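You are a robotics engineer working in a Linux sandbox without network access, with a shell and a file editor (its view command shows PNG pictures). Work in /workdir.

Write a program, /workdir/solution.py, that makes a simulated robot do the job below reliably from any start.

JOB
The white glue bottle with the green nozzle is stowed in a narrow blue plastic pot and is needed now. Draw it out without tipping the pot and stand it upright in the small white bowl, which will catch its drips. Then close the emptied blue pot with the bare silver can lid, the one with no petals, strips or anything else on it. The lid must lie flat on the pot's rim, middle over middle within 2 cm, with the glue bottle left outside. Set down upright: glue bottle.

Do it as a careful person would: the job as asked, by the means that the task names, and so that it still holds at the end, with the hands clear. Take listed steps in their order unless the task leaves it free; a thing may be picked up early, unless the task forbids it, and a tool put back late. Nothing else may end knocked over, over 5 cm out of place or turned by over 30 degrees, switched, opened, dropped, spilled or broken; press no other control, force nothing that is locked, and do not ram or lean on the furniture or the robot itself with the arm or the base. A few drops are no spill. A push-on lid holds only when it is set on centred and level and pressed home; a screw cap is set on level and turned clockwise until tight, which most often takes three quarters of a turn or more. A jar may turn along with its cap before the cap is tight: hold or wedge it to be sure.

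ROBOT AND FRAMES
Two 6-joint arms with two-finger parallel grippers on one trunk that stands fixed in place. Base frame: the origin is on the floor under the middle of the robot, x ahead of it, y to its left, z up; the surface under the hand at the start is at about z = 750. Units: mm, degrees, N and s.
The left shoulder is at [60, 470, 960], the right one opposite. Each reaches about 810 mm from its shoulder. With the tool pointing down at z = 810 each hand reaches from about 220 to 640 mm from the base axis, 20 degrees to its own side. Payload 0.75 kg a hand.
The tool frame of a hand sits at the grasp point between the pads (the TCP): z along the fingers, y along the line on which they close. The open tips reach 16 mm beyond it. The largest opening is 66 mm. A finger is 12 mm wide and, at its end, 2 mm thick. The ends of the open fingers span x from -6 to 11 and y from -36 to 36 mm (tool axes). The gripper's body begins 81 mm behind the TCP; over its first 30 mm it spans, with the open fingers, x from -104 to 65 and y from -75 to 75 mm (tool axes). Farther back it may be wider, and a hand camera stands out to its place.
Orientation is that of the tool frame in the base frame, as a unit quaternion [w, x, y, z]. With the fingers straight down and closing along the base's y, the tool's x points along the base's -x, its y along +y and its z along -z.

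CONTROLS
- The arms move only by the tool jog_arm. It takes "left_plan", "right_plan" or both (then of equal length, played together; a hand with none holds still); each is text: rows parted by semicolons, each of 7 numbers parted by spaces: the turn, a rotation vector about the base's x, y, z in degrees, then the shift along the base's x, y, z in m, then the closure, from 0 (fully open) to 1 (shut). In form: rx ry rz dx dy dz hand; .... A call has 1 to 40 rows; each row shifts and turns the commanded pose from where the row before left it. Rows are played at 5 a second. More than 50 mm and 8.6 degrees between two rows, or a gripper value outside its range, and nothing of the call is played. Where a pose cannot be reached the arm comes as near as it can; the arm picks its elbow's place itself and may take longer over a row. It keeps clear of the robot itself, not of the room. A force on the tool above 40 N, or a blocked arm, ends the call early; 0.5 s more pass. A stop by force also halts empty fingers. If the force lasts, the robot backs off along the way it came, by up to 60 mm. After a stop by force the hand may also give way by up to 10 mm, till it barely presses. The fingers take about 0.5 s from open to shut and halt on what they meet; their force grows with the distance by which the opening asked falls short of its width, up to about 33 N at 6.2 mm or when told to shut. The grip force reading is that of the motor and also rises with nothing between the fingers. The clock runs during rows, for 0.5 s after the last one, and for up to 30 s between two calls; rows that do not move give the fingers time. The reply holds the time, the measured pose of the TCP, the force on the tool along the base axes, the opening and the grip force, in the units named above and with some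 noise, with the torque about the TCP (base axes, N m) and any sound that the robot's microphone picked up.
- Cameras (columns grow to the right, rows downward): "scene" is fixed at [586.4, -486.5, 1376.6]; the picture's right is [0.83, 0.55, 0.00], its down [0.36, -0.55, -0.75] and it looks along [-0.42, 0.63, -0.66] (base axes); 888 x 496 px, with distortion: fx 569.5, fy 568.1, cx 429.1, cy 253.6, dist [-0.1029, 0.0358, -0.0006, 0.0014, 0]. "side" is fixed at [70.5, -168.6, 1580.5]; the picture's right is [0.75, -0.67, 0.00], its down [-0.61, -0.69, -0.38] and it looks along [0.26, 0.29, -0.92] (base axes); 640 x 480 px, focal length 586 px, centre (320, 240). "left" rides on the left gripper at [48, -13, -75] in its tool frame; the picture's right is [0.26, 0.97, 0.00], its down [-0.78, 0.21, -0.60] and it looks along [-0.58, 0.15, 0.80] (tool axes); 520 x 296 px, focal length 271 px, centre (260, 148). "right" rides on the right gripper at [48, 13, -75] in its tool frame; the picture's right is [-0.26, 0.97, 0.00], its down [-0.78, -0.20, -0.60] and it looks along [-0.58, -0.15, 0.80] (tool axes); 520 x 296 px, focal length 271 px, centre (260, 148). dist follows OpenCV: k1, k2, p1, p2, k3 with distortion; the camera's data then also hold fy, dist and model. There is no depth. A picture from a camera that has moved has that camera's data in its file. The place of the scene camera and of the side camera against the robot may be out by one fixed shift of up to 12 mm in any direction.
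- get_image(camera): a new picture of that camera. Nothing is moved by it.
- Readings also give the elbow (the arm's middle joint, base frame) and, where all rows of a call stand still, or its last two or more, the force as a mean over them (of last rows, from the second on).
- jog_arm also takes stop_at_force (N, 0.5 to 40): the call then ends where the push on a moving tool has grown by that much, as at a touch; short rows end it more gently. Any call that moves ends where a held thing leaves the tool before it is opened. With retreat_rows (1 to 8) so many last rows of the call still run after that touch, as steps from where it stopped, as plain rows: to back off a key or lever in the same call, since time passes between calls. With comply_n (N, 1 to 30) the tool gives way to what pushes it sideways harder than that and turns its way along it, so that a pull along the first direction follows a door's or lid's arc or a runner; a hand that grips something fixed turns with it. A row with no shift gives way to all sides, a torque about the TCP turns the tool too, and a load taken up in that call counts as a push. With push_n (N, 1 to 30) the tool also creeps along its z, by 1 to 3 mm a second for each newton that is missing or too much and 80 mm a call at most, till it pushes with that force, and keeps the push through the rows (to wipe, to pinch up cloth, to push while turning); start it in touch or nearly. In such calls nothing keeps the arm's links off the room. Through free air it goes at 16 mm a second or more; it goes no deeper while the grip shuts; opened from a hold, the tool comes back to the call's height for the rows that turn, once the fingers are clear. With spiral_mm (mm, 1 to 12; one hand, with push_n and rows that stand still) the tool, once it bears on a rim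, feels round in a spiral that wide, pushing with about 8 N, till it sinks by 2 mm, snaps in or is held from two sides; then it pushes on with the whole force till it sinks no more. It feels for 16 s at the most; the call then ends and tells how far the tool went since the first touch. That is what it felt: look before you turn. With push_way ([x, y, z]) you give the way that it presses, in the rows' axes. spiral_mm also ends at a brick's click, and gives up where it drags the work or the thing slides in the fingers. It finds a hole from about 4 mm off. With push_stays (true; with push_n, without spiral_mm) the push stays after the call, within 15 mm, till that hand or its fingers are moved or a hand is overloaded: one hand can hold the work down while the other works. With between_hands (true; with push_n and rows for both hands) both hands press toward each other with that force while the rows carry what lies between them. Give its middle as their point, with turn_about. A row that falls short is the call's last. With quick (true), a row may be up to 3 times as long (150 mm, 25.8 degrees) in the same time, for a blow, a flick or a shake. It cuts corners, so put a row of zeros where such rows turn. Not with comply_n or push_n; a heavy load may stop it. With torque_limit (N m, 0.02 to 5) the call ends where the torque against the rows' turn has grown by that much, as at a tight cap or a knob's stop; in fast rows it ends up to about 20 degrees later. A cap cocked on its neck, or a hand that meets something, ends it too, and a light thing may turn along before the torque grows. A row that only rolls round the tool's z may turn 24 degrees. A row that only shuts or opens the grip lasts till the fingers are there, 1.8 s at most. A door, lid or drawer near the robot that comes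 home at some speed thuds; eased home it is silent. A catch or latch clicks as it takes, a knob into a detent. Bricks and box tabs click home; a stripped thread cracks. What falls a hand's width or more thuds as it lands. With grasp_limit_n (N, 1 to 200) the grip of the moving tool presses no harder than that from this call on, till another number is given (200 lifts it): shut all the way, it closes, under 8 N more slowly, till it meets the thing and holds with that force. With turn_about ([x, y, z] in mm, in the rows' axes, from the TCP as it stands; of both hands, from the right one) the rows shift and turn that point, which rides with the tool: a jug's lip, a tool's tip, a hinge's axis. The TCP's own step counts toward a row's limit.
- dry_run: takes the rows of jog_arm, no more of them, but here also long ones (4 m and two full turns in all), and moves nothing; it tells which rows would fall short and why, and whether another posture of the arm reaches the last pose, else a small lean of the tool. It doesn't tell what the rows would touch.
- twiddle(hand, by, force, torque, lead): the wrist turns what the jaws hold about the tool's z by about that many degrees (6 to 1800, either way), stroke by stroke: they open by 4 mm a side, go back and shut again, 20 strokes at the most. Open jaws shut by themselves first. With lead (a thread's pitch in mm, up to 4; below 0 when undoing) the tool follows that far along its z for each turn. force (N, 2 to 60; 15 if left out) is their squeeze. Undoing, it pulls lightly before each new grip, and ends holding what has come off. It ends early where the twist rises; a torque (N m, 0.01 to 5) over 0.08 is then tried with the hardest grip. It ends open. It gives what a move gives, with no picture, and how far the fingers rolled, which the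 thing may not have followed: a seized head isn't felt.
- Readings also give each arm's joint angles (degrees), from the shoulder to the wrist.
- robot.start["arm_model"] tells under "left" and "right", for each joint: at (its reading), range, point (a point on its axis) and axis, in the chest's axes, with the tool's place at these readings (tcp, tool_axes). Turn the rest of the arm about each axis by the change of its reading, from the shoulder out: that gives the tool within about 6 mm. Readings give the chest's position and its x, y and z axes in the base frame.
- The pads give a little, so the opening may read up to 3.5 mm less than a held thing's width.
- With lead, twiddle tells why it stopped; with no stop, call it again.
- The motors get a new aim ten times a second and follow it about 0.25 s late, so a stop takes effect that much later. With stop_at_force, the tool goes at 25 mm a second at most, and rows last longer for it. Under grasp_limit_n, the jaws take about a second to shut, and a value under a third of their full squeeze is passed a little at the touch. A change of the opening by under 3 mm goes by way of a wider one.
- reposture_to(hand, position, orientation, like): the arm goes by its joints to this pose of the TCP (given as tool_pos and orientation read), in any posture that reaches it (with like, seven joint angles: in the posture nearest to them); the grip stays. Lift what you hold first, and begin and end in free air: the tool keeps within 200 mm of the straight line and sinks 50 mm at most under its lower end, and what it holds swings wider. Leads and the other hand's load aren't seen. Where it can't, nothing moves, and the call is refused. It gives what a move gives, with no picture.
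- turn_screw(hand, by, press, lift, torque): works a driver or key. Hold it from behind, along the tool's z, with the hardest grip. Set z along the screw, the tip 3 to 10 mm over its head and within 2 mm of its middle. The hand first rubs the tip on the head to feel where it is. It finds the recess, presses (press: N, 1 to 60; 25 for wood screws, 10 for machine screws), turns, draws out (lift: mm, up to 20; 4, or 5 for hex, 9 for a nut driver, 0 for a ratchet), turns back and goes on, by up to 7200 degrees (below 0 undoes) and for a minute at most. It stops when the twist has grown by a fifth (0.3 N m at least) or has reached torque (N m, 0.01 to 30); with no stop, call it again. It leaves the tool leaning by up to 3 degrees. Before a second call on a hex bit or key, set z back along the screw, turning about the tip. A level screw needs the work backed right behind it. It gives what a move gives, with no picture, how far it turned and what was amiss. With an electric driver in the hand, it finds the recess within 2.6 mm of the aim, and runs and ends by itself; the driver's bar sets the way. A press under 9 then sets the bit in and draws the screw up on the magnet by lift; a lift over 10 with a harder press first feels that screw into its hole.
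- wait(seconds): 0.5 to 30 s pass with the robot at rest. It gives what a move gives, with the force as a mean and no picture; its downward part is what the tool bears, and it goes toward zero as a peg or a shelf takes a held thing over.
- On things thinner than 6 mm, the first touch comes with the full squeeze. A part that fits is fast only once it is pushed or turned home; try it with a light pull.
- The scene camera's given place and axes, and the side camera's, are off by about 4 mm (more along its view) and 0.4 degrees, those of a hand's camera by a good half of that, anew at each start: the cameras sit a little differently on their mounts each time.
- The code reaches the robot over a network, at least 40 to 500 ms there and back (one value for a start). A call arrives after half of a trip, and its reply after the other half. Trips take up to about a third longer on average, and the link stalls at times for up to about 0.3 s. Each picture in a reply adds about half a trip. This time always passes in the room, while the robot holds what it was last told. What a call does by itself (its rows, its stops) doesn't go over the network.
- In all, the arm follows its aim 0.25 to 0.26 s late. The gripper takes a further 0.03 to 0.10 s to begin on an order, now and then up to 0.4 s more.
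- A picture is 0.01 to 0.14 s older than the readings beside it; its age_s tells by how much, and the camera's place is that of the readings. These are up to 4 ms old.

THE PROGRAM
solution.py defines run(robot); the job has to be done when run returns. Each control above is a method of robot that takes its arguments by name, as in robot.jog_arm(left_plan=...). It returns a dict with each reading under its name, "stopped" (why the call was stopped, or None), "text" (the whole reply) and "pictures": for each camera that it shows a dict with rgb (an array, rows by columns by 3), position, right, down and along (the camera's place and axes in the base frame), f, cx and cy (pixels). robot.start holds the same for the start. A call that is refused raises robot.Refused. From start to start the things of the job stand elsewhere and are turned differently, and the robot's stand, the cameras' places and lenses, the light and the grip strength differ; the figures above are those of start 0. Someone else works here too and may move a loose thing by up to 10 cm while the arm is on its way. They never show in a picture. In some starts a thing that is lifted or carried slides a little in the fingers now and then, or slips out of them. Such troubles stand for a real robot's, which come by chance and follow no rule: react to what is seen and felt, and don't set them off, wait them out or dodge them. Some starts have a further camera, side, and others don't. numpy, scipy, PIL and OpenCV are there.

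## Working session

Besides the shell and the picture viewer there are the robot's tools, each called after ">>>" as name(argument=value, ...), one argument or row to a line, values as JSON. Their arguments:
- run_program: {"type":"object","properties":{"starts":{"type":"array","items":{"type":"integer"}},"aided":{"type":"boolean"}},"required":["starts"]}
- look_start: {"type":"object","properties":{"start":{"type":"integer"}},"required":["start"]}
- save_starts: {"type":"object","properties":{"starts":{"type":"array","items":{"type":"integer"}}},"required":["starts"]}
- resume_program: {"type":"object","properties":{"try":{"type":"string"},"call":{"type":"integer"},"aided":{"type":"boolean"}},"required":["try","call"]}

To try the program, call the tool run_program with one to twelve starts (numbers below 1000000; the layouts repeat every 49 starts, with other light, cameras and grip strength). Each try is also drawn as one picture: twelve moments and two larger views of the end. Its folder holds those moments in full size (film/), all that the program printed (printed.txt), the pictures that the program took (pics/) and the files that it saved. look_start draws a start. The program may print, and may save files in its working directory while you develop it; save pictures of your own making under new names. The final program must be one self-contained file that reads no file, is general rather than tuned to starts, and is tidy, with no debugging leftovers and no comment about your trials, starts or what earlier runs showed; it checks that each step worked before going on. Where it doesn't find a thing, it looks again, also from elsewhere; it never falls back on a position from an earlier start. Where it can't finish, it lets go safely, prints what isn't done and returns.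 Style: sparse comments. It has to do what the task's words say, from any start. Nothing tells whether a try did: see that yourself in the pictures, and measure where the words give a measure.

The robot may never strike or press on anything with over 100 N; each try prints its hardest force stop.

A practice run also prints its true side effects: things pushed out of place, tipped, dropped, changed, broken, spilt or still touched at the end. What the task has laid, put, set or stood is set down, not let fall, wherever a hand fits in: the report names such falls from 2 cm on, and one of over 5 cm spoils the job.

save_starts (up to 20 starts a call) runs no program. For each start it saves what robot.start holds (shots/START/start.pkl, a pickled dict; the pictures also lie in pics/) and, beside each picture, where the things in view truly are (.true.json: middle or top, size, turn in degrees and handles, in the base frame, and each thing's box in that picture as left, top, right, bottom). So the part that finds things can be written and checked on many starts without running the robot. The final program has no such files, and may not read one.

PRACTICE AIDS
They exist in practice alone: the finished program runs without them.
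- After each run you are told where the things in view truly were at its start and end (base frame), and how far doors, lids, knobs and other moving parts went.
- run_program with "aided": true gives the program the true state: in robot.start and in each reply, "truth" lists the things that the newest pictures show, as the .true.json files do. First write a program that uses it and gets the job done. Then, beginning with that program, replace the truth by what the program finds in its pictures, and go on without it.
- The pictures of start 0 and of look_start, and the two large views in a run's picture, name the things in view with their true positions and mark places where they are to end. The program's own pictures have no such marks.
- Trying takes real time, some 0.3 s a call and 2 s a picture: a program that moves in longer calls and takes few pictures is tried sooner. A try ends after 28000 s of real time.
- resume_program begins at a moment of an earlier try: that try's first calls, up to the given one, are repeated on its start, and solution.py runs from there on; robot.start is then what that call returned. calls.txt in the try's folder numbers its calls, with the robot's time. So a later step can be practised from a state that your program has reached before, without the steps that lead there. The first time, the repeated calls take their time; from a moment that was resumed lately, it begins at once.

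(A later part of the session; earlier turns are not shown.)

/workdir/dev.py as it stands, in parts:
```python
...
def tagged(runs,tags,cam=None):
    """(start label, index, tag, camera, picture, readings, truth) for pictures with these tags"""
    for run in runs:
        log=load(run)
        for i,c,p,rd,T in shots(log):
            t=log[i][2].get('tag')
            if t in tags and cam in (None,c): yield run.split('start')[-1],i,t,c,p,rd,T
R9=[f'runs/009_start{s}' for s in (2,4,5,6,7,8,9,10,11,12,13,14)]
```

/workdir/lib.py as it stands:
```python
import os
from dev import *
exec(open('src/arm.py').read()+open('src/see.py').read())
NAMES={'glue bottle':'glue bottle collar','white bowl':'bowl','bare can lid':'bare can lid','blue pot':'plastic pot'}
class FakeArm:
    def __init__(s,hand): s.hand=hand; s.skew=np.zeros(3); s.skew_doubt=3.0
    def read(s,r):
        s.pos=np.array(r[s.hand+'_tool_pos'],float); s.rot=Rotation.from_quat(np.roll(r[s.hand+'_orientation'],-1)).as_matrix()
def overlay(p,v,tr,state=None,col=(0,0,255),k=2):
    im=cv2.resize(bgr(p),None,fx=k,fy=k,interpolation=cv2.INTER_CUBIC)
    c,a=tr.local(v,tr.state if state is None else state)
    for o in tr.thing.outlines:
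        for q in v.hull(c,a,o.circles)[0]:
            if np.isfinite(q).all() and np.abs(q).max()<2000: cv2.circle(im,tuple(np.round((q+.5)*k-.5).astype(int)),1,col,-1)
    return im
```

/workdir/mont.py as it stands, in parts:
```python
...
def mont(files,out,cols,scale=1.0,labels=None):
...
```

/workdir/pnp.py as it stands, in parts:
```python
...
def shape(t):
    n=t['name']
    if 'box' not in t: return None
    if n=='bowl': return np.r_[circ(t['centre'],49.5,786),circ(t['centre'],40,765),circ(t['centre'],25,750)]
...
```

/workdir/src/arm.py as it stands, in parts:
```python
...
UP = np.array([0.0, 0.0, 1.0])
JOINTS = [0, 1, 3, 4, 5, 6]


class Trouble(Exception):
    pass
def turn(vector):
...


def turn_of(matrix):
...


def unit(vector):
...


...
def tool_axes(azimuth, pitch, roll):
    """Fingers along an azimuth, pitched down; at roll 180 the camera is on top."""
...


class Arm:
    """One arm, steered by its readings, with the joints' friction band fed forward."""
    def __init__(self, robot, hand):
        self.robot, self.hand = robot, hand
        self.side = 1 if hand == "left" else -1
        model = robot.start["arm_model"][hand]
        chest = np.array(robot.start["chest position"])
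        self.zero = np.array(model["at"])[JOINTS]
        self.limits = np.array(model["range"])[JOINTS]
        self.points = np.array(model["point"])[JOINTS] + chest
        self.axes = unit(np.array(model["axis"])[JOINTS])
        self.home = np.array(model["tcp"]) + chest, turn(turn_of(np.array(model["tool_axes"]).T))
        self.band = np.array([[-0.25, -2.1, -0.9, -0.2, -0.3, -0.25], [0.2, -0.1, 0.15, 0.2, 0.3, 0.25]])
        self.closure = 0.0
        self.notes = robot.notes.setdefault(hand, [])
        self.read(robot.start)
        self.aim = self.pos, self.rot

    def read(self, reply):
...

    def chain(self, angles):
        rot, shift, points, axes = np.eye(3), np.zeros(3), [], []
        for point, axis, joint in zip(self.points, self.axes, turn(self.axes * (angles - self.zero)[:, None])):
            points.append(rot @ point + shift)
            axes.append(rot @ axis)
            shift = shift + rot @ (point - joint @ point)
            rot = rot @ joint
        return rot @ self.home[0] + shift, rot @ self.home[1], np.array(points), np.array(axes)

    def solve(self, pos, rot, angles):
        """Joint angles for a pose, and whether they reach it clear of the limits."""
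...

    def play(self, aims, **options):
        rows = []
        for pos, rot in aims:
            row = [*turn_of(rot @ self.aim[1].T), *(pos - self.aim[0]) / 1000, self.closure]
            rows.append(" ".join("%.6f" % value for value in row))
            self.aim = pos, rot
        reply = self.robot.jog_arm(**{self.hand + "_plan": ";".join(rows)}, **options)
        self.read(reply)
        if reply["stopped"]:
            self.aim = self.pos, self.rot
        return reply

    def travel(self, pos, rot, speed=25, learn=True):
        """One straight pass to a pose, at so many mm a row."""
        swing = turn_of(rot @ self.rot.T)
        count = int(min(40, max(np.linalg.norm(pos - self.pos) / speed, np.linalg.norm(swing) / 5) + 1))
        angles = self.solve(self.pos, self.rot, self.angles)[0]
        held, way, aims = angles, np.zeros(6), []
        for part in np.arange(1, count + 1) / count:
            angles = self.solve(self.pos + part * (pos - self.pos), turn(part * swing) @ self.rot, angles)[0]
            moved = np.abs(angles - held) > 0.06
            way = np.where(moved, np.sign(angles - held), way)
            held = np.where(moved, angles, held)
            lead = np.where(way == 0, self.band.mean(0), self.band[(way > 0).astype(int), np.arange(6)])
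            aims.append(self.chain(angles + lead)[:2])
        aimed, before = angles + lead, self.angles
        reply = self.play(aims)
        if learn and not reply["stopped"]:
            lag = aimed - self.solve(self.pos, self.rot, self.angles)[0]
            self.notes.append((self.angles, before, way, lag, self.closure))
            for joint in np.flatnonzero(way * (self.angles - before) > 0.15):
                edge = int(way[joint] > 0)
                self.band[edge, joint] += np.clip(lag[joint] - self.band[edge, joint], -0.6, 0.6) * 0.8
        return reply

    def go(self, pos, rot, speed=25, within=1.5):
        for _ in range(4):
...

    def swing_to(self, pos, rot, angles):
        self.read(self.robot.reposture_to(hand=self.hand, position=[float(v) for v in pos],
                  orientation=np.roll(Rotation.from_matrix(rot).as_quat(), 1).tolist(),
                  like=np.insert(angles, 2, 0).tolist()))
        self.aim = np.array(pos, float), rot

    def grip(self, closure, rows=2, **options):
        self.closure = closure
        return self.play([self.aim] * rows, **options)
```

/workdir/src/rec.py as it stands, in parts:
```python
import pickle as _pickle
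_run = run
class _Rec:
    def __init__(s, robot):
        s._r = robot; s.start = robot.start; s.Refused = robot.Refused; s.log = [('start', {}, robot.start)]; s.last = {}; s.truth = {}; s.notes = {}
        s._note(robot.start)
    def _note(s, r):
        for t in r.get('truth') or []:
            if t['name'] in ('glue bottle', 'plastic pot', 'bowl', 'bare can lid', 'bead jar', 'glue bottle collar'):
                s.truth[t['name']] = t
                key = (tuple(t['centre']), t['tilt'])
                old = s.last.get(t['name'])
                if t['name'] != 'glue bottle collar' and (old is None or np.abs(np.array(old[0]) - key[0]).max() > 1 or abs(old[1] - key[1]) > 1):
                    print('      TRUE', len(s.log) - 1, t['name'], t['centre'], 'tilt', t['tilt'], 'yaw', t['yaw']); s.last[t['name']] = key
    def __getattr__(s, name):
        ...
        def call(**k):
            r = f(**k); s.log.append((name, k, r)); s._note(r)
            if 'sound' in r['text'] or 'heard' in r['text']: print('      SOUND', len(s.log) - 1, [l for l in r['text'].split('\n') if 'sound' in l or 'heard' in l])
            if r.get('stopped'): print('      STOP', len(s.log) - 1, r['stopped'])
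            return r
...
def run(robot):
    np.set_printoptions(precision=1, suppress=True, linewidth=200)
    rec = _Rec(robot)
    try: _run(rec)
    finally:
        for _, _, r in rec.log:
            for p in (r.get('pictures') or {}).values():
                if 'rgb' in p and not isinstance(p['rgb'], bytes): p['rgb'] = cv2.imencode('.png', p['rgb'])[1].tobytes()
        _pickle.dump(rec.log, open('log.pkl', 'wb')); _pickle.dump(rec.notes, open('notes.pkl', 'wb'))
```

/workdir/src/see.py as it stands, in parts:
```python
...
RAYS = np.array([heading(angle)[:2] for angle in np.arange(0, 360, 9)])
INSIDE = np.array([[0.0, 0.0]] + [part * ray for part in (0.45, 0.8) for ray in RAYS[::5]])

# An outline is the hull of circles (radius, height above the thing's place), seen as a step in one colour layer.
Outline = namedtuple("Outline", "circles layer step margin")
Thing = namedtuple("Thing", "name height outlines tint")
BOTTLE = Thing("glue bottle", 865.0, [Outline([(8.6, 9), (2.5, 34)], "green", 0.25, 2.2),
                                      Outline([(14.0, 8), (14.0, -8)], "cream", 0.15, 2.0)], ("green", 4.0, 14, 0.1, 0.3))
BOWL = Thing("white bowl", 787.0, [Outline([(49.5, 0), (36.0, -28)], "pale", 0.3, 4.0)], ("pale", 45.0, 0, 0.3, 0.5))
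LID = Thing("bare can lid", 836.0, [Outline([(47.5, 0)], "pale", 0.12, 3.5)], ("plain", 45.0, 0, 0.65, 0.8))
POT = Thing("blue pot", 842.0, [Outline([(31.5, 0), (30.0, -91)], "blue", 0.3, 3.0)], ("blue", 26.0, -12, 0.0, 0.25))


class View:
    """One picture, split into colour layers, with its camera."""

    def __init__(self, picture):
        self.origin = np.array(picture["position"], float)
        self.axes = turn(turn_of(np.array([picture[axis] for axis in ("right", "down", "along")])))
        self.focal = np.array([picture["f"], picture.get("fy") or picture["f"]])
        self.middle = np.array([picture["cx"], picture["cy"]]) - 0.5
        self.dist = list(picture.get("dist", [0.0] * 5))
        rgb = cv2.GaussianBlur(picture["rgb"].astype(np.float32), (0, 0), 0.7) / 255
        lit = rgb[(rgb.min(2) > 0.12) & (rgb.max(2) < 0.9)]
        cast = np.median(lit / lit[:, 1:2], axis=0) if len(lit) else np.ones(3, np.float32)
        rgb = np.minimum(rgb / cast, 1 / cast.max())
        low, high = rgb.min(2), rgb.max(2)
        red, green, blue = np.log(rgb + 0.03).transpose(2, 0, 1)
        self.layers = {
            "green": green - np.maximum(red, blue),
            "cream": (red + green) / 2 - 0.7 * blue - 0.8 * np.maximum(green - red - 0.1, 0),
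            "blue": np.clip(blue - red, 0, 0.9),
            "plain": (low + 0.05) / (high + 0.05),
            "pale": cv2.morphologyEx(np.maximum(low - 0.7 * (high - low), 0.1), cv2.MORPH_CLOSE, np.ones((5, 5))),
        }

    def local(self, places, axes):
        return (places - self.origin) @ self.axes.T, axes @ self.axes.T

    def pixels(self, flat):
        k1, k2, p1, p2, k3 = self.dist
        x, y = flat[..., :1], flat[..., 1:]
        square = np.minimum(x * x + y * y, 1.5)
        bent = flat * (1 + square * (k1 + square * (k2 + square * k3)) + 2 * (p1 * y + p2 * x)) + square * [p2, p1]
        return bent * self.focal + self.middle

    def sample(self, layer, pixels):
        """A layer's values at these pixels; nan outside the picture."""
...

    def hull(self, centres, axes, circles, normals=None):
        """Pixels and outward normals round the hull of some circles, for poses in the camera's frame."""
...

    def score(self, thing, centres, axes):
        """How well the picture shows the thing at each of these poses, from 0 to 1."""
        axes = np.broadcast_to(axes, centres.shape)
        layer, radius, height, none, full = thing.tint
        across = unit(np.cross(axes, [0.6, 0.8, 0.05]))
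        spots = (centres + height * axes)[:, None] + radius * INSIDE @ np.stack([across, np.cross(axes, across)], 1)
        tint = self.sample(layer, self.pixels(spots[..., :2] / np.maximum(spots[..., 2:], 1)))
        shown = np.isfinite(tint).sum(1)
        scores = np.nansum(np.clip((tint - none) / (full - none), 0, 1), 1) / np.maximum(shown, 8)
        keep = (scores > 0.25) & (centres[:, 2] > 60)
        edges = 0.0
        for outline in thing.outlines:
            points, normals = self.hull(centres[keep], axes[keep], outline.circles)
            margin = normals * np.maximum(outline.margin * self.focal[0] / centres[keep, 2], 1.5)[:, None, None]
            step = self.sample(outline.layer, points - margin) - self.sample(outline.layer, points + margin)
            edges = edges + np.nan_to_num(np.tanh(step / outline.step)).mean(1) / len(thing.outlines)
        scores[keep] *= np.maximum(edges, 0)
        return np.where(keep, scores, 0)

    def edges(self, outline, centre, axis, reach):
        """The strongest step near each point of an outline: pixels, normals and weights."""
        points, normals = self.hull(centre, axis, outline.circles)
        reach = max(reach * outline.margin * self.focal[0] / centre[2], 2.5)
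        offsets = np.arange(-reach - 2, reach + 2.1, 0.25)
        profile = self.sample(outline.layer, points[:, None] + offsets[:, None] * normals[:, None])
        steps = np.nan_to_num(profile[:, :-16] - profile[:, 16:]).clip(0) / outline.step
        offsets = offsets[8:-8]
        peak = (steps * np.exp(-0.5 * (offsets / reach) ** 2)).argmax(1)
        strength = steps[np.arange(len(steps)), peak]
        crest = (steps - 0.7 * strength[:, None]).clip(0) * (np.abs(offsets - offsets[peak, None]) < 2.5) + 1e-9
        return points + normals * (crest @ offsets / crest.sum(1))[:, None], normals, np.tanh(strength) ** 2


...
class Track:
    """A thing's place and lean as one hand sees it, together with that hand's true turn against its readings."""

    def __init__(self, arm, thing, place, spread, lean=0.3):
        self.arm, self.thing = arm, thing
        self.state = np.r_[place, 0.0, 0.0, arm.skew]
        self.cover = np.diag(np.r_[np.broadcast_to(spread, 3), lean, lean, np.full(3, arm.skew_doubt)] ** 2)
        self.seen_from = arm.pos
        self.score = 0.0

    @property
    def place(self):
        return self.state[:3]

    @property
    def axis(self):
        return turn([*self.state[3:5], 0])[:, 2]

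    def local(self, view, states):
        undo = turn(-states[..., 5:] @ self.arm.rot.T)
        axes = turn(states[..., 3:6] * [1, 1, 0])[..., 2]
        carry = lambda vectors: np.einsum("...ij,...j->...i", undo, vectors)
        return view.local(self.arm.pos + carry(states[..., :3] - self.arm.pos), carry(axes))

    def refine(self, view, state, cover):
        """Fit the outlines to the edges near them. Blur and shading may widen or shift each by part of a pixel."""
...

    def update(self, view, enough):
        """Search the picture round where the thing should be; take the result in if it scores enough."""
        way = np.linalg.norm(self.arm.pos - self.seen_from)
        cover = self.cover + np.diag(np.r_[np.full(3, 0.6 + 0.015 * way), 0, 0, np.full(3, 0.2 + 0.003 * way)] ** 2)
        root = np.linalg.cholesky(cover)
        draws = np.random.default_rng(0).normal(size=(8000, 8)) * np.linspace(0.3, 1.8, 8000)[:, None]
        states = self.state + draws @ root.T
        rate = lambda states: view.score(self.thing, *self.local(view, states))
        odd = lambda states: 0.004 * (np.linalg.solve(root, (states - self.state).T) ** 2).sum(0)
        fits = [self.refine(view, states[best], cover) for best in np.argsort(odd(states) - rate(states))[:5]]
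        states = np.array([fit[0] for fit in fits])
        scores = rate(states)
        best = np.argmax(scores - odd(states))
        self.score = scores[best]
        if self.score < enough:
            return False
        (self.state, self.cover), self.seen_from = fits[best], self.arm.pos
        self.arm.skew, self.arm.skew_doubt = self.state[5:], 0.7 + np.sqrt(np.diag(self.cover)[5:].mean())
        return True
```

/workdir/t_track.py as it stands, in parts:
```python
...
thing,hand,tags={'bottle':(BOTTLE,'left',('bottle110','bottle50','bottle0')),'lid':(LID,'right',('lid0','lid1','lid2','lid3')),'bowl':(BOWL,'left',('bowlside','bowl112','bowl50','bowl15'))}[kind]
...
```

```bash
cd /workdir && python3 - <<'E'
s=open('src/arm.py').read()
a=s.index('    def travel(');b=s.index('    def go(')
s=s[:a]+'''    def band(self, angles):
        """How far each joint's aim must lead it, going down and going up; it grows with the load's lever."""
        tcp, _, points, axes = self.chain(angles)
        lever = np.cross(axes, (tcp + points[4]) / 2 - points)[:, 2] / 1000
        return FRICTION + SAG * lever + self.learnt

    def travel(self, pos, rot, speed=25, learn=True, ramp=(0.5, 0.85), least=2, rate=0.6):
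        """One straight pass to a pose, at so many mm a row."""
        swing = turn_of(rot @ self.rot.T)
        count = int(min(36, max(np.linalg.norm(pos - self.pos) / speed, np.linalg.norm(swing) / 5) + least))
        path = [self.solve(self.pos, self.rot, self.angles)[0]]
        for part in np.arange(1, count + 1) / count:
            path.append(self.solve(self.pos + part * (pos - self.pos), turn(part * swing) @ self.rot, path[-1])[0])
        lead = self.solve(*self.aim, path[0])[0] - path[0]
        held, way, aims = path[0], np.zeros(6), []
        for row in range(1, count + 1):
            ahead = path[min(row + 1, count)]
            moved = np.abs(ahead - held) > 0.06
            way, held = np.where(moved, np.sign(ahead - held), way), np.where(moved, ahead, held)
            band = self.band(path[row])
            before, lead = lead, np.where(way == 0, band.mean(0), np.where(way > 0, band[1], band[0]))
            if row == 1:
                aims = [path[0] + before + part * (lead - before) for part in ramp]
            aims.append(path[row] + lead)
        reply = self.play([self.chain(angles)[:2] for angles in aims])
        if learn and not reply["stopped"]:
            short = path[-1] - self.solve(self.pos, self.rot, self.angles)[0]
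            self.learnt = np.clip(self.learnt + rate * np.clip(short, -0.6, 0.6) * [way < 0, way > 0], -1, 1)
        return reply

'''+s[b:]
s=s.replace('''        self.band = np.array([[-0.25, -2.1, -0.9, -0.2, -0.3, -0.25], [0.2, -0.1, 0.15, 0.2, 0.3, 0.25]])
''','''        self.learnt = np.zeros((2, 6))
        self.skew, self.skew_doubt = np.zeros(3), 3.0
''').replace('''        self.notes = robot.notes.setdefault(hand, [])
''','').replace('''JOINTS = [0, 1, 3, 4, 5, 6]
''','''JOINTS = [0, 1, 3, 4, 5, 6]
FRICTION = np.array([[-0.18] * 6, [0.18] * 6])
SAG = np.array([[0, 4.9, 2.0, 0, 0, 0], [0, 0.6, 0, 0, 0, 0]])
''')
open('src/arm.py','w').write(s)
r=open('src/rec.py').read()
r=r.replace("print('      TRUE'","note('      TRUE'").replace("print('      SOUND'","note('      SOUND'").replace("print('      STOP'","note('      STOP'")
r=r.replace("_run = run\n","_run = run\n_notes = open('notes.txt', 'w')\ndef note(*a): print(*a, file=_notes, flush=True)\n")
r=r.replace("; _pickle.dump(rec.notes, open('notes.pkl', 'wb'))","")
open('src/rec.py','w').write(r)
E
cat > src/t1.py <<'E'


def run(robot):
    rng = np.random.default_rng(0)
    L, R = Arm(robot, 'left'), Arm(robot, 'right')
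    R.go(np.array([330., -380, 1050]), tool_axes(20, 90, 0), 40, 20)
    for A, p, rot, seed in ((L, np.array([480., 30, 980]), tool_axes(-30, 55, 180), [46, 30, 60, -14, 53, -150.]), (R, np.array([400., -300, 950]), tool_axes(80, 8, 90), [10, 33, 125, -80, -79, 100.])):
        A.swing_to(p, rot, A.solve(p, rot, np.array(seed))[0])
        for k in range(6): A.go(p + rng.normal(size=3) * 15, rot)
        V = [dict(ramp=(), least=1), dict(ramp=(0.5, 0.85), least=2), dict(ramp=(0.5, 0.85), least=4), dict(ramp=(0.5, 0.85), least=2, rate=0.25)]
        for size in (2.0, 12.0):
            out = []
            for v in V:
                E = []
                for k in range(14):
                    t = (A.pos if size < 5 else p) + rng.normal(size=3) * size
                    A.travel(t, rot, 12, **v); E.append(np.r_[np.linalg.norm(A.pos - t), np.linalg.norm(turn_of(A.rot @ rot.T))])
                out.append('%.1f/%.1f/%.1fdeg' % (np.mean(E, 0)[0], np.max(E, 0)[0], np.mean(E, 0)[1]))
            print(A.hand, size, out)
        print(np.round(A.learnt * 100))
        if A is L: L.go(np.array([300, 330, 1030.]), tool_axes(-10, 55, 180), 30, 20)
E
cat src/arm.py src/t1.py src/rec.py > solution.py
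```

```text
(no output)
```

>>> run_program(
  starts=[2,8],
  aided=true,
)

```text
start 2: the program ran to its end; ended at 471 s after 249 calls; force stops 0; side effects: none; picture: runs/010_start2/film.png
truly, at the start (base frame, mm): glue bottle middle [470.0, -10.0, 812.0], turned -90.0 degrees; bead bowl top [247.0, 5.0, 757.0], turned -54.0 degrees; bare can lid middle [380.0, -210.0, 836.0], turned -90.0 degrees; plastic pot middle [470.0, -10.0, 796.0], turned -90.0 degrees; glue nozzle middle [470.0, -10.0, 883.0], turned to 180.0 degrees (shut 0.0, open 180.0); glue bottle collar middle [470.0, -10.0, 865.0], turned -90.0 degrees; bead jar middle [380.0, -210.0, 792.0], turned -90.0 degrees; bowl middle [247.0, 5.0, 769.0], turned -54.0 degrees; paper rose middle [601.0, 70.0, 802.0], turned -90.0 degrees; hot glue stick middle [531.0, 338.0, 884.0], slid to 0.0 (shut 0.0, open 44.0); paper scrap middle [624.0, 100.0, 790.0]; glue gun switch middle [570.0, 345.0, 907.0], slid to 0.0 (shut 0.0, open 12.0); paper scrap middle [642.0, 75.0, 790.0]; tassel stand middle [672.0, 67.0, 838.0], turned -90.0 degrees; paper sheet middle [583.0, -149.0, 750.0]; paper rose middle [666.0, -54.0, 801.0], turned -90.0 degrees
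truly, at the end (base frame, mm): glue bottle middle [470.0, -10.0, 812.0], turned -90.0 degrees; bead bowl top [247.0, 5.0, 757.0], turned -54.0 degrees; bare can lid middle [380.0, -210.0, 836.0], turned -90.0 degrees; plastic pot middle [470.0, -10.0, 796.0], turned -90.0 degrees; bead jar middle [380.0, -210.0, 792.0], turned -90.0 degrees; paper sheet middle [570.0, -320.0, 751.0]; hot glue stick middle [531.0, 338.0, 884.0], slid to 0.0 (shut 0.0, open 44.0); glue gun switch middle [570.0, 345.0, 907.0], slid to 0.0 (shut 0.0, open 12.0); paper sheet middle [583.0, -149.0, 750.0]; glue nozzle middle [470.0, -10.0, 883.0], turned to 180.0 degrees (shut 0.0, open 180.0); glue bottle collar middle [470.0, -10.0, 865.0], turned -90.0 degrees; can lid with two petals middle [660.0, -219.0, 791.0], turned -90.0 degrees; water bowl middle [290.0, 510.0, 778.0], turned -90.0 degrees; ruler middle [685.0, -304.0, 791.0], turned -121.0 degrees; paper petal middle [694.0, -194.0, 801.0]; paper petal middle [703.0, -216.0, 802.0]
truly, parts that move: glue nozzle turns from 0 (shut) to 180 (open) degrees: 180 at the start, 180 to 180 on the way, 180 at the end; hot glue stick slides from 0 (shut) to 44 (open) mm: 0 at the start, 0 to 0 on the way, 0 at the end; glue gun switch slides from 0 (shut) to 12 (open) mm: 0 at the start, 0 to 0 on the way, 0 at the end; glue gun trigger slides from 0 (shut) to 10 (open) mm: -0 at the start, -0 to -0 on the way, -0 at the end
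left 2.0 ['1.4/2.3/0.3deg', '1.9/4.6/0.3deg', '1.5/3.1/0.3deg', '1.0/1.9/0.3deg']
left 12.0 ['2.2/4.2/0.3deg', '1.5/2.6/0.3deg', '1.3/2.3/0.3deg', '1.2/2.1/0.3deg']
[[ 24. -10. -31.  17.  19.  14.]
 [ 14.  -5.   6.  -1.  23.  20.]]
right 2.0 ['1.2/1.9/0.3deg', '1.1/2.7/0.2deg', '0.9/2.2/0.2deg', '1.1/1.6/0.2deg']
right 12.0 ['1.4/2.5/0.3deg', '1.0/1.6/0.3deg', '1.3/2.5/0.3deg', '1.2/2.1/0.3deg']
[[ 38. -34. -35.  35.  -3.  -5.]
 [ 41.  -1.  -4.  35.   2.  13.]]

start 8: the program ran to its end; ended at 422 s after 253 calls; force stops 0; side effects: none; picture: runs/010_start8/film.png
truly, at the start (base frame, mm): glue bottle middle [520.0, 40.0, 812.0], turned -90.0 degrees; bead bowl top [385.0, 114.0, 757.0], turned -94.0 degrees; bare can lid middle [430.0, -160.0, 836.0], turned -90.0 degrees; plastic pot middle [520.0, 40.0, 796.0], turned -90.0 degrees; glue nozzle middle [520.0, 40.0, 883.0], turned to 180.0 degrees (shut 0.0, open 180.0); bowl middle [385.0, 114.0, 769.0], turned -94.0 degrees; glue bottle collar middle [520.0, 40.0, 865.0], turned -90.0 degrees; bead jar middle [430.0, -160.0, 792.0], turned -90.0 degrees
truly, at the end (base frame, mm): glue bottle middle [520.0, 40.0, 812.0], turned -90.0 degrees; bead bowl top [385.0, 114.0, 757.0], turned -94.0 degrees; bare can lid middle [430.0, -160.0, 836.0], turned -90.0 degrees; plastic pot middle [520.0, 40.0, 796.0], turned -90.0 degrees; bead jar middle [430.0, -160.0, 792.0], turned -90.0 degrees; paper sheet middle [620.0, -270.0, 751.0]; hot glue stick middle [581.0, 388.0, 884.0], slid to 0.0 (shut 0.0, open 44.0); paper sheet middle [633.0, -99.0, 750.0]; glue gun switch middle [620.0, 395.0, 907.0], slid to 0.0 (shut 0.0, open 12.0); bowl middle [385.0, 114.0, 769.0],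 turned -94.0 degrees; water bowl middle [340.0, 560.0, 778.0], turned -90.0 degrees; can lid with two petals middle [710.0, -169.0, 791.0], turned -90.0 degrees; glue nozzle middle [520.0, 40.0, 883.0], turned to 180.0 degrees (shut 0.0, open 180.0); ruler middle [735.0, -254.0, 791.0], turned -121.0 degrees; glue bottle collar middle [520.0, 40.0, 865.0], turned -90.0 degrees; paper strip middle [757.0, -279.0, 792.0]
truly, parts that move: glue nozzle turns from 0 (shut) to 180 (open) degrees: 180 at the start, 180 to 180 on the way, 180 at the end; hot glue stick slides from 0 (shut) to 44 (open) mm: 0 at the start, 0 to 0 on the way, 0 at the end; glue gun switch slides from 0 (shut) to 12 (open) mm: 0 at the start, 0 to 0 on the way, 0 at the end; glue gun trigger slides from 0 (shut) to 10 (open) mm: -0 at the start, -0 to -0 on the way, -0 at the end
left 2.0 ['1.7/4.6/0.3deg', '1.4/2.7/0.3deg', '1.4/2.5/0.3deg', '1.3/2.5/0.3deg']
left 12.0 ['1.4/2.4/0.3deg', '1.2/2.1/0.3deg', '2.0/6.2/0.4deg', '1.1/2.4/0.3deg']
[[-17. -27.   6.  27. -42. -26.]
 [ -8. -22.  50.   3. -19. -37.]]
right 2.0 ['1.4/3.4/0.3deg', '1.1/1.9/0.3deg', '1.2/1.7/0.3deg', '1.1/1.5/0.2deg']
right 12.0 ['1.4/1.8/0.3deg', '1.1/2.2/0.3deg', '1.1/2.2/0.3deg', '1.2/1.8/0.2deg']
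[[ 49. -19.  -7.  77.  -5. -19.]
 [ 39. -10.  22.  60.   6. -15.]]
```

```bash
cd /workdir && python3 - <<'E'
s=open('src/arm.py').read()
s=s.replace("speed=25, learn=True, ramp=(0.5, 0.85), least=2, rate=0.6)","speed=25, learn=True)").replace("/ 5) + least))","/ 5) + 2))").replace("for part in ramp]","for part in (0.5, 0.85)]").replace("self.learnt + rate *","self.learnt + 0.3 *")
a=s.index('    def play(');b=s.index('    def band(')
s=s[:a]+'''    def play(self, aims):
        """Lead the hand through these poses; False if it was stopped on the way."""
        rows = []
        for pos, rot in aims:
            swing, shift = turn_of(rot @ self.aim[1].T), pos - self.aim[0]
            parts = int(max(np.linalg.norm(swing) / 8, np.linalg.norm(shift) / 45)) + 1
            rows += [" ".join("%.6f" % value for value in [*swing / parts, *shift / parts / 1000, self.closure])] * parts
            self.aim = pos, rot
        for first in range(0, len(rows), 40):
            reply = self.robot.jog_arm(**{self.hand + "_plan": ";".join(rows[first:first + 40])})
            self.read(reply)
            if reply["stopped"]:
                self.aim = self.pos, self.rot
                return False
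        return True

'''+s[b:]
a=s.index('        reply = self.play([self.chain');b=s.index('    def swing_to(')
s=s[:a]+'''        arrived = self.play([self.chain(angles)[:2] for angles in aims])
        if learn and arrived:
            short = path[-1] - self.solve(self.pos, self.rot, self.angles)[0]
            self.learnt = np.clip(self.learnt + 0.3 * np.clip(short, -0.6, 0.6) * [way < 0, way > 0], -1, 1)
        return arrived

    def go(self, point, axes, speed=25, within=3.0, tip=np.zeros(3)):
        """Bring a point of the tool to a place, with the tool truly along these axes."""
        pos, rot = point - axes @ tip, axes @ turn(-self.skew)
        for _ in range(3):
            if not self.travel(pos, rot, speed):
                raise Trouble("the %s hand was stopped on its way" % self.hand)
            if np.linalg.norm(self.pos - pos) < within:
                return
        if np.linalg.norm(self.pos - pos) > within + 12:
            raise Trouble("the %s hand can't get where it should" % self.hand)

    def lower(self, depth):
        """Sink in small steps till the hand lags behind, which means it bears on something."""
        start, rot = self.pos, self.rot
        for step in np.arange(2.5, depth + 2.5, 2.5):
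            if not self.travel(start - step * UP, rot, learn=False) or self.pos[2] - (start[2] - step) > 3:
                return True
        return False

'''+s[b:]
s=s.replace('''    def grip(self, closure, rows=2, **options):
        self.closure = closure
        return self.play([self.aim] * rows, **options)''','''    def grip(self, *closures):
        for self.closure in closures:
            self.play([self.aim] * 2)''')
s=s.replace('''    def chain(self, angles):''','''    @property
    def true_axes(self):
        return self.rot @ turn(self.skew)

    def chain(self, angles):''')
open('src/arm.py','w').write(s)

s=open('src/see.py').read()
a=s.index('# An outline is');b=s.index('class View')
s=s[:a]+'''# An outline is the hull of circles (radius, height above the thing's place), seen as a step in one colour layer.
# A tint is what a layer should read on circles of the thing's surface; without it the score falls to its floor.
Outline = namedtuple("Outline", "circles layer step margin")
Tint = namedtuple("Tint", "circles layer none full floor")
Thing = namedtuple("Thing", "name height outlines tints")
BOTTLE = Thing("glue bottle", 865.0,
               [Outline([(8.6, 9), (2.5, 34)], "green", 0.25, 2.2), Outline([(14, 8), (14, -8)], "cream", 0.15, 2.0)],
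               [Tint([(3, 15)], "green", 0.1, 0.3, 0)])
BOWL = Thing("white bowl", 787.0, [Outline([(49.5, 0), (36, -28)], "pale", 0.3, 4.0)],
             [Tint([(45, 0)], "pale", 0.25, 0.45, 0)])
LID = Thing("bare can lid", 836.0, [Outline([(47.5, 0)], "pale", 0.12, 3.5)],
            [Tint([(12, 0), (27, 0), (40, 0)], "plain", 0.6, 0.8, 0), Tint([(38.5, 0)], "groove", 0.03, 0.1, 0.55)])
POT = Thing("blue pot", 842.0, [Outline([(31.5, 0), (30, -91)], "blue", 0.3, 3.0)],
            [Tint([(30, -7), (28, -84)], "blue", 0.05, 0.3, 0)])


'''+s[b:]
s=s.replace('''INSIDE = np.array([[0.0, 0.0]] + [part * ray for part in (0.45, 0.8) for ray in RAYS[::5]])
''','')
s=s.replace('''np.ones((5, 5))),
        }
''','''np.ones((5, 5))),
            "groove": cv2.dilate(cv2.morphologyEx(low, cv2.MORPH_BLACKHAT, np.ones((7, 7))) / (low + 0.05), np.ones((3, 3))),
        }
        self.share = 1.0

    def hide(self, polygons):
        """Leave out parts of the picture; things are then scored by the share of them that can show."""
        hidden = np.zeros(self.layers["pale"].shape, np.uint8)
        for polygon in polygons:
            cv2.fillPoly(hidden, [np.round(polygon).astype(np.int32)], 1)
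        self.layers = {name: np.where(hidden, np.nan, layer) for name, layer in self.layers.items()}
        self.share = 0.35
''')
a=s.index('    def score(');b=s.index('    def edges(')
s=s[:a]+'''    def score(self, thing, centres, axes):
        """How well the picture shows the thing at each of these poses, from 0 to 1."""
        mean = lambda values: np.nansum(values, 1) / np.maximum(np.isfinite(values).sum(1), self.share * values.shape[1])
        axes = np.broadcast_to(axes, centres.shape)
        across = unit(np.cross(axes, [0.6, 0.8, 0.05]))
        ring = RAYS[::4] @ np.stack([across, np.cross(axes, across)], 1)
        scores = (centres[:, 2] > 60).astype(float)
        for tint in thing.tints:
            spots = np.hstack([(centres + height * axes)[:, None] + radius * ring for radius, height in tint.circles])
            values = self.sample(tint.layer, self.pixels(spots[..., :2] / np.maximum(spots[..., 2:], 1)))
            shown = np.clip((values - tint.none) / (tint.full - tint.none), 0, 1)
            scores *= tint.floor + (1 - tint.floor) * np.nansum(shown, 1) / np.maximum(np.isfinite(shown).sum(1), 2)
        keep = scores > 0.25
        edges = 0.0
        for outline in thing.outlines:
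            points, normals = self.hull(centres[keep], axes[keep], outline.circles)
            margin = normals * np.maximum(outline.margin * self.focal[0] / centres[keep, 2], 1.5)[:, None, None]
            step = self.sample(outline.layer, points - margin) - self.sample(outline.layer, points + margin)
            edges = edges + mean(np.tanh(step / outline.step)) / len(thing.outlines)
        scores[keep] *= np.maximum(edges, 0)
        return np.where(keep, scores, 0)

'''+s[b:]
a=s.index('    def update(')
s=s[:a]+'''    def search(self, view, cover):
        """The best fit among poses drawn round the present estimate: score, state and covariance."""
        root = np.linalg.cholesky(cover)
        draws = np.random.default_rng(0).normal(size=(8000, 8)) * np.linspace(0.3, 1.8, 8000)[:, None]
        states = self.state + draws @ root.T
        rate = lambda states: view.score(self.thing, *self.local(view, states))
        odd = lambda states: 0.004 * (np.linalg.solve(root, (states - self.state).T) ** 2).sum(0)
        fits = [self.refine(view, states[best], cover) for best in np.argsort(odd(states) - rate(states))[:6]]
        states = np.array([fit[0] for fit in fits])
        scores = rate(states)
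        best = np.argmax(scores - odd(states))
        return scores[best], *fits[best]

    def update(self, view, enough=0.45):
        """Take in a picture; False if the thing doesn't show about where it should be."""
        way = np.linalg.norm(self.arm.pos - self.seen_from)
        drift = lambda shift, skew: self.cover + np.diag(np.r_[np.full(3, shift), 0, 0, np.full(3, skew)] ** 2)
        score, state, cover = self.search(view, drift(0.6 + 0.015 * way, 0.2 + 0.003 * way))
        if score < 0.85:
            wider = self.search(view, drift(10.0, min(self.arm.skew_doubt, 2.0)))
            if wider[0] > score + 0.1:
                score, state, cover = wider
        self.score = score
        note("  see", self.arm.hand, self.thing.name, "%.2f" % score, state, "way %.0f" % way)  #D
        self.arm.robot.log[-1][2].setdefault("fits", []).append((self.thing.name, state, score))  #D
        if score < enough:
            return False
        self.state, self.cover, self.seen_from = state, cover, self.arm.pos
        self.arm.skew, self.arm.skew_doubt = state[5:], 0.5 + np.sqrt(np.diag(cover)[5:].mean())
        return True
'''
open('src/see.py','w').write(s)
l=open('lib.py').read()
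l=l.replace("exec(open('src/arm.py').read()+open('src/see.py').read())","exec(''.join(x for f in ('arm','see') for x in open(f'src/{f}.py') if '#D' not in x))")
open('lib.py','w').write(l)
E
python3 t_track.py lid | cut -c1-200; cat > t_pot.py <<'E'
from lib import *
ims=[];lab=[]
for run in R9:
    arm=FakeArm('left');line=''
    for s,i,t,c,p,rd,T in tagged([run],('watch','over30','over12','end'),'left'):
        arm.read(rd);v=View(p)
        if t=='watch':
            true=np.array(T['plastic pot']['centre'],float);true[2]=842
            pot=Track(arm,POT,true+[8,-6,0],[15,15,6]);pot.update(v,0.1);off=pot.place-true
            line+=f'{s} pot {pot.score:.2f} {off} {arm.skew}';ims.append(overlay(p,v,pot)[0:320,340:660]);lab.append(s)
            arm.skew_doubt=0.05;sk=arm.skew
        else:
            arm.skew_doubt=0.05;arm.skew=sk
            true=np.array(T['bare can lid']['centre'],float)
            lid=Track(arm,LID,true+off+[5,5,3],[10,10,8],6);lid.update(v,0.1)
            line+=f' | {lid.score:.2f} {lid.place-true-off} {np.hypot(*lid.state[3:5]):.0f}/{T["bare can lid"]["tilt"]}'
            if t!='over30': ims.append(overlay(p,v,lid)[0:320,340:660]);lab.append(t)
    print(line)
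mont(ims,'v/a.png',9,0.65,lab)
E
python3 t_pot.py
```

```text
2  | 0.64 [ 1.6  0.3 -1.3] [1.9 0.5 1.5] | 0.91 [ 1.5  1.5 -0. ] [1.3 0.6 1.8] | 0.84 [2.6 0.1 0.8] [1. 0. 2.] | 0.55 [2.  1.  1.9] [0.8 0.5 1.6]
4  | 0.70 [13.6 -6.9 -3.4] [-1.6  0.7  4.3] | 0.94 [ 9.2 -2.6 -6.7] [-1.5  2.1  5. ] | 0.89 [ 8.1 -2.2 -6.6] [-1.7  2.3  5.4] | 0.81 [10.8 -3.9 -5.7] [-2.   1.1  5.7]
5  | 0.59 [ 2.7 -2.5 -5. ] [-0.4  0.3  1.7] | 0.93 [ 1.4  0.5 -6.2] [-0.4  1.2  1.8] | 0.88 [-0.1  0.5 -5.4] [-0.7  1.4  1.8] | 0.56 [ 2.7 -0.7 -4.9] [-0.8  0.2  2. ]
6  | 0.63 [-1.  -4.8  0.8] [0.8 0.6 0.4] | 0.96 [-0.4 -3.4  1.6] [0.5 0.8 0.5] | 0.89 [-0.7 -4.1  2.6] [0.1 0.6 0.7] | 0.57 [-0.1 -4.7  3.3] [0.  0.2 0.7]
7  | 0.64 [-2.3 -1.6  1.4] [1.  0.1 0.9] | 0.90 [-2.  -0.5  1. ] [0.9 0.2 1. ] | 0.87 [-1.1 -1.7  2. ] [ 0.7 -0.3  1.1] | 0.58 [-2.4 -0.5  3. ] [0.5 0.5 0.8]
8  | 0.68 [ 4.4 -4.5  2.4] [ 2.5  0.4 -0.8] | 0.91 [ 6.7 -5.1  2.3] [ 2.1 -0.2 -0.5] | 0.86 [ 7.4 -6.2  2.8] [ 2.  -0.7 -0.4] | 0.58 [ 5.5 -3.5  3.9] [ 1.8  0.8 -0.7]
8 
10  | 0.88 [13.  -6.1  0.8] [0.  1.6 4.7] | 0.94 [11.2 -3.2 -3.4] [0.2 2.4 5. ] | 0.92 [10.9 -3.4 -3.4] [-0.   2.4  5.4] | 0.90 [12.  -3.3 -2.2] [-0.1  2.2  5.4]
11  | 0.64 [-1.2  0.6 -4.4] [-0.3  0.6  2. ] | 0.89 [-2.3  4.  -4.6] [-0.4  1.6  1.9] | 0.87 [-1.5  2.9 -4.1] [-0.6  1.1  2.1] | 0.57 [ 0.7  1.5 -3. ] [-1.  -0.   2.3]
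12  | 0.68 [ 23.2 -24.3   0.1] [-0.2  1.3 -2.9] | 0.84 [ 20.7 -19.8  -2.8] [-0.8  2.4 -2.3] | 0.88 [ 20.4 -19.2  -3.4] [-1.1  2.6 -2.1] | 0.85 [ 20.5 -17.4  -1.7] [-1.3  3.2 -2.4]
13  | 0.73 [-12.8  15.6  -3.5] [ 2.3 -0.4  2.9] | 0.94 [-8.   6.   3.8] [ 2.2 -3.1  2.2] | 0.82 [-7.8  2.8  6. ] [ 2.2 -3.8  1.8] | 0.47 [-10.5   5.9   6.2] [ 2.3 -1.9  1.1]
14  | 0.65 [-1.8 -2.1  0.2] [ 0.7 -0.   0.7] | 0.93 [-3.8  0.7  1.7] [0.1 0.9 0.9] | 0.85 [-3.2 -0.3  2.6] [-0.1  0.5  0.9] | 0.56 [-2.  -1.3  3.5] [-0.3 -0.2  0.9]
0.9802119731903076
2 pot 0.55 [-26.5 -15.1   0.1] [ 2.1  2.  -2.2] | 0.79 [ 2.4  0.1 -2.5] 9/6 | 0.86 [ 2.9 -0.6 -2.9] 8/6 | 0.74 [ 2.5  0.3 -1.3] 3/0
4 pot 0.68 [-11.   -0.6   1.2] [-0.6  1.5 -2.3] | 0.78 [ 1.2  1.5 -1.2] 6/7 | 0.78 [ 0.4  0.8 -1.3] 7/7 | 0.64 [ 2.5  0.  -2.6] 6/0
5 pot 0.77 [-6.9 -8.   5.1] [ 0.1 -0.8 -2.1] | 0.59 [-0.2 -2.3 -1.2] 3/5 | 0.87 [-0.4 -1.5 -0.2] 3/4 | 0.82 [ 0.2 -1.9 -1.8] 2/0
6 pot 0.59 [-0.6  1.5  3.9] [-0.7  0.7 -1.1] | 0.79 [ 1.2 -0.  -2.3] 8/5 | 0.79 [ 0.6  0.8 -1.8] 7/5 | 0.74 [0.3 1.2 0.5] 3/0
7 pot 0.70 [ 3.7 -2.5  2.5] [-1.5 -0.3 -2.7] | 0.60 [-0.9 -0.3 -1.1] 5/6 | 0.66 [ 0.1 -0.3 -1.3] 4/6 | 0.77 [0.4 0.7 1.6] 6/0
8 pot 0.71 [12.1 16.7  5. ] [-0.2  0.1  3.7] | 0.66 [ 2.8  2.6 -4. ] 5/7 | 0.81 [ 3.6  2.3 -1.8] 9/7 | 0.59 [ 8.  -8.  -4.6] 5/180

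10 pot 0.68 [10.4 17.5  3.8] [-0.7  0.9  2.6] | 0.65 [2.4 1.9 0.2] 7/8 | 0.69 [ 1.8  0.8 -1.3] 9/8 | 0.64 [1.7 0.5 1.2] 3/0
11 pot 0.65 [ 1.9 -1.2  4.6] [ 0.  -0.3  0.1] | 0.55 [1.9 3.  0.1] 5/5 | 0.73 [ 1.2  1.1 -0.2] 5/5 | 0.74 [ 1.7  0.6 -0.1] 3/0
12 pot 0.66 [-4.6 -1.8  5.6] [ 0.2  0.2 -0.7] | 0.78 [-0.   0.3 -0.5] 8/7 | 0.70 [-0.7  0.   0.3] 7/7 | 0.55 [ 0.7 -0.6 -1.3] 2/0
13 pot 0.62 [-3.1 -4.2  4.3] [ 1.4 -0.1  1.2] | 0.67 [ 1.4 -0.8 -1.8] 4/6 | 0.69 [ 2.   0.4 -0.8] 4/6 | 0.66 [1.9 0.7 0.2] 2/0
14 pot 0.66 [-33.5 -20.    1.3] [ 2.1  1.1 -4.2] | 0.84 [-0.6  1.1 -7. ] 5/5 | 0.85 [ 0.9  1.  -9.5] 6/5 | 0.74 [-0.2  3.  -5.9] 2/0
```

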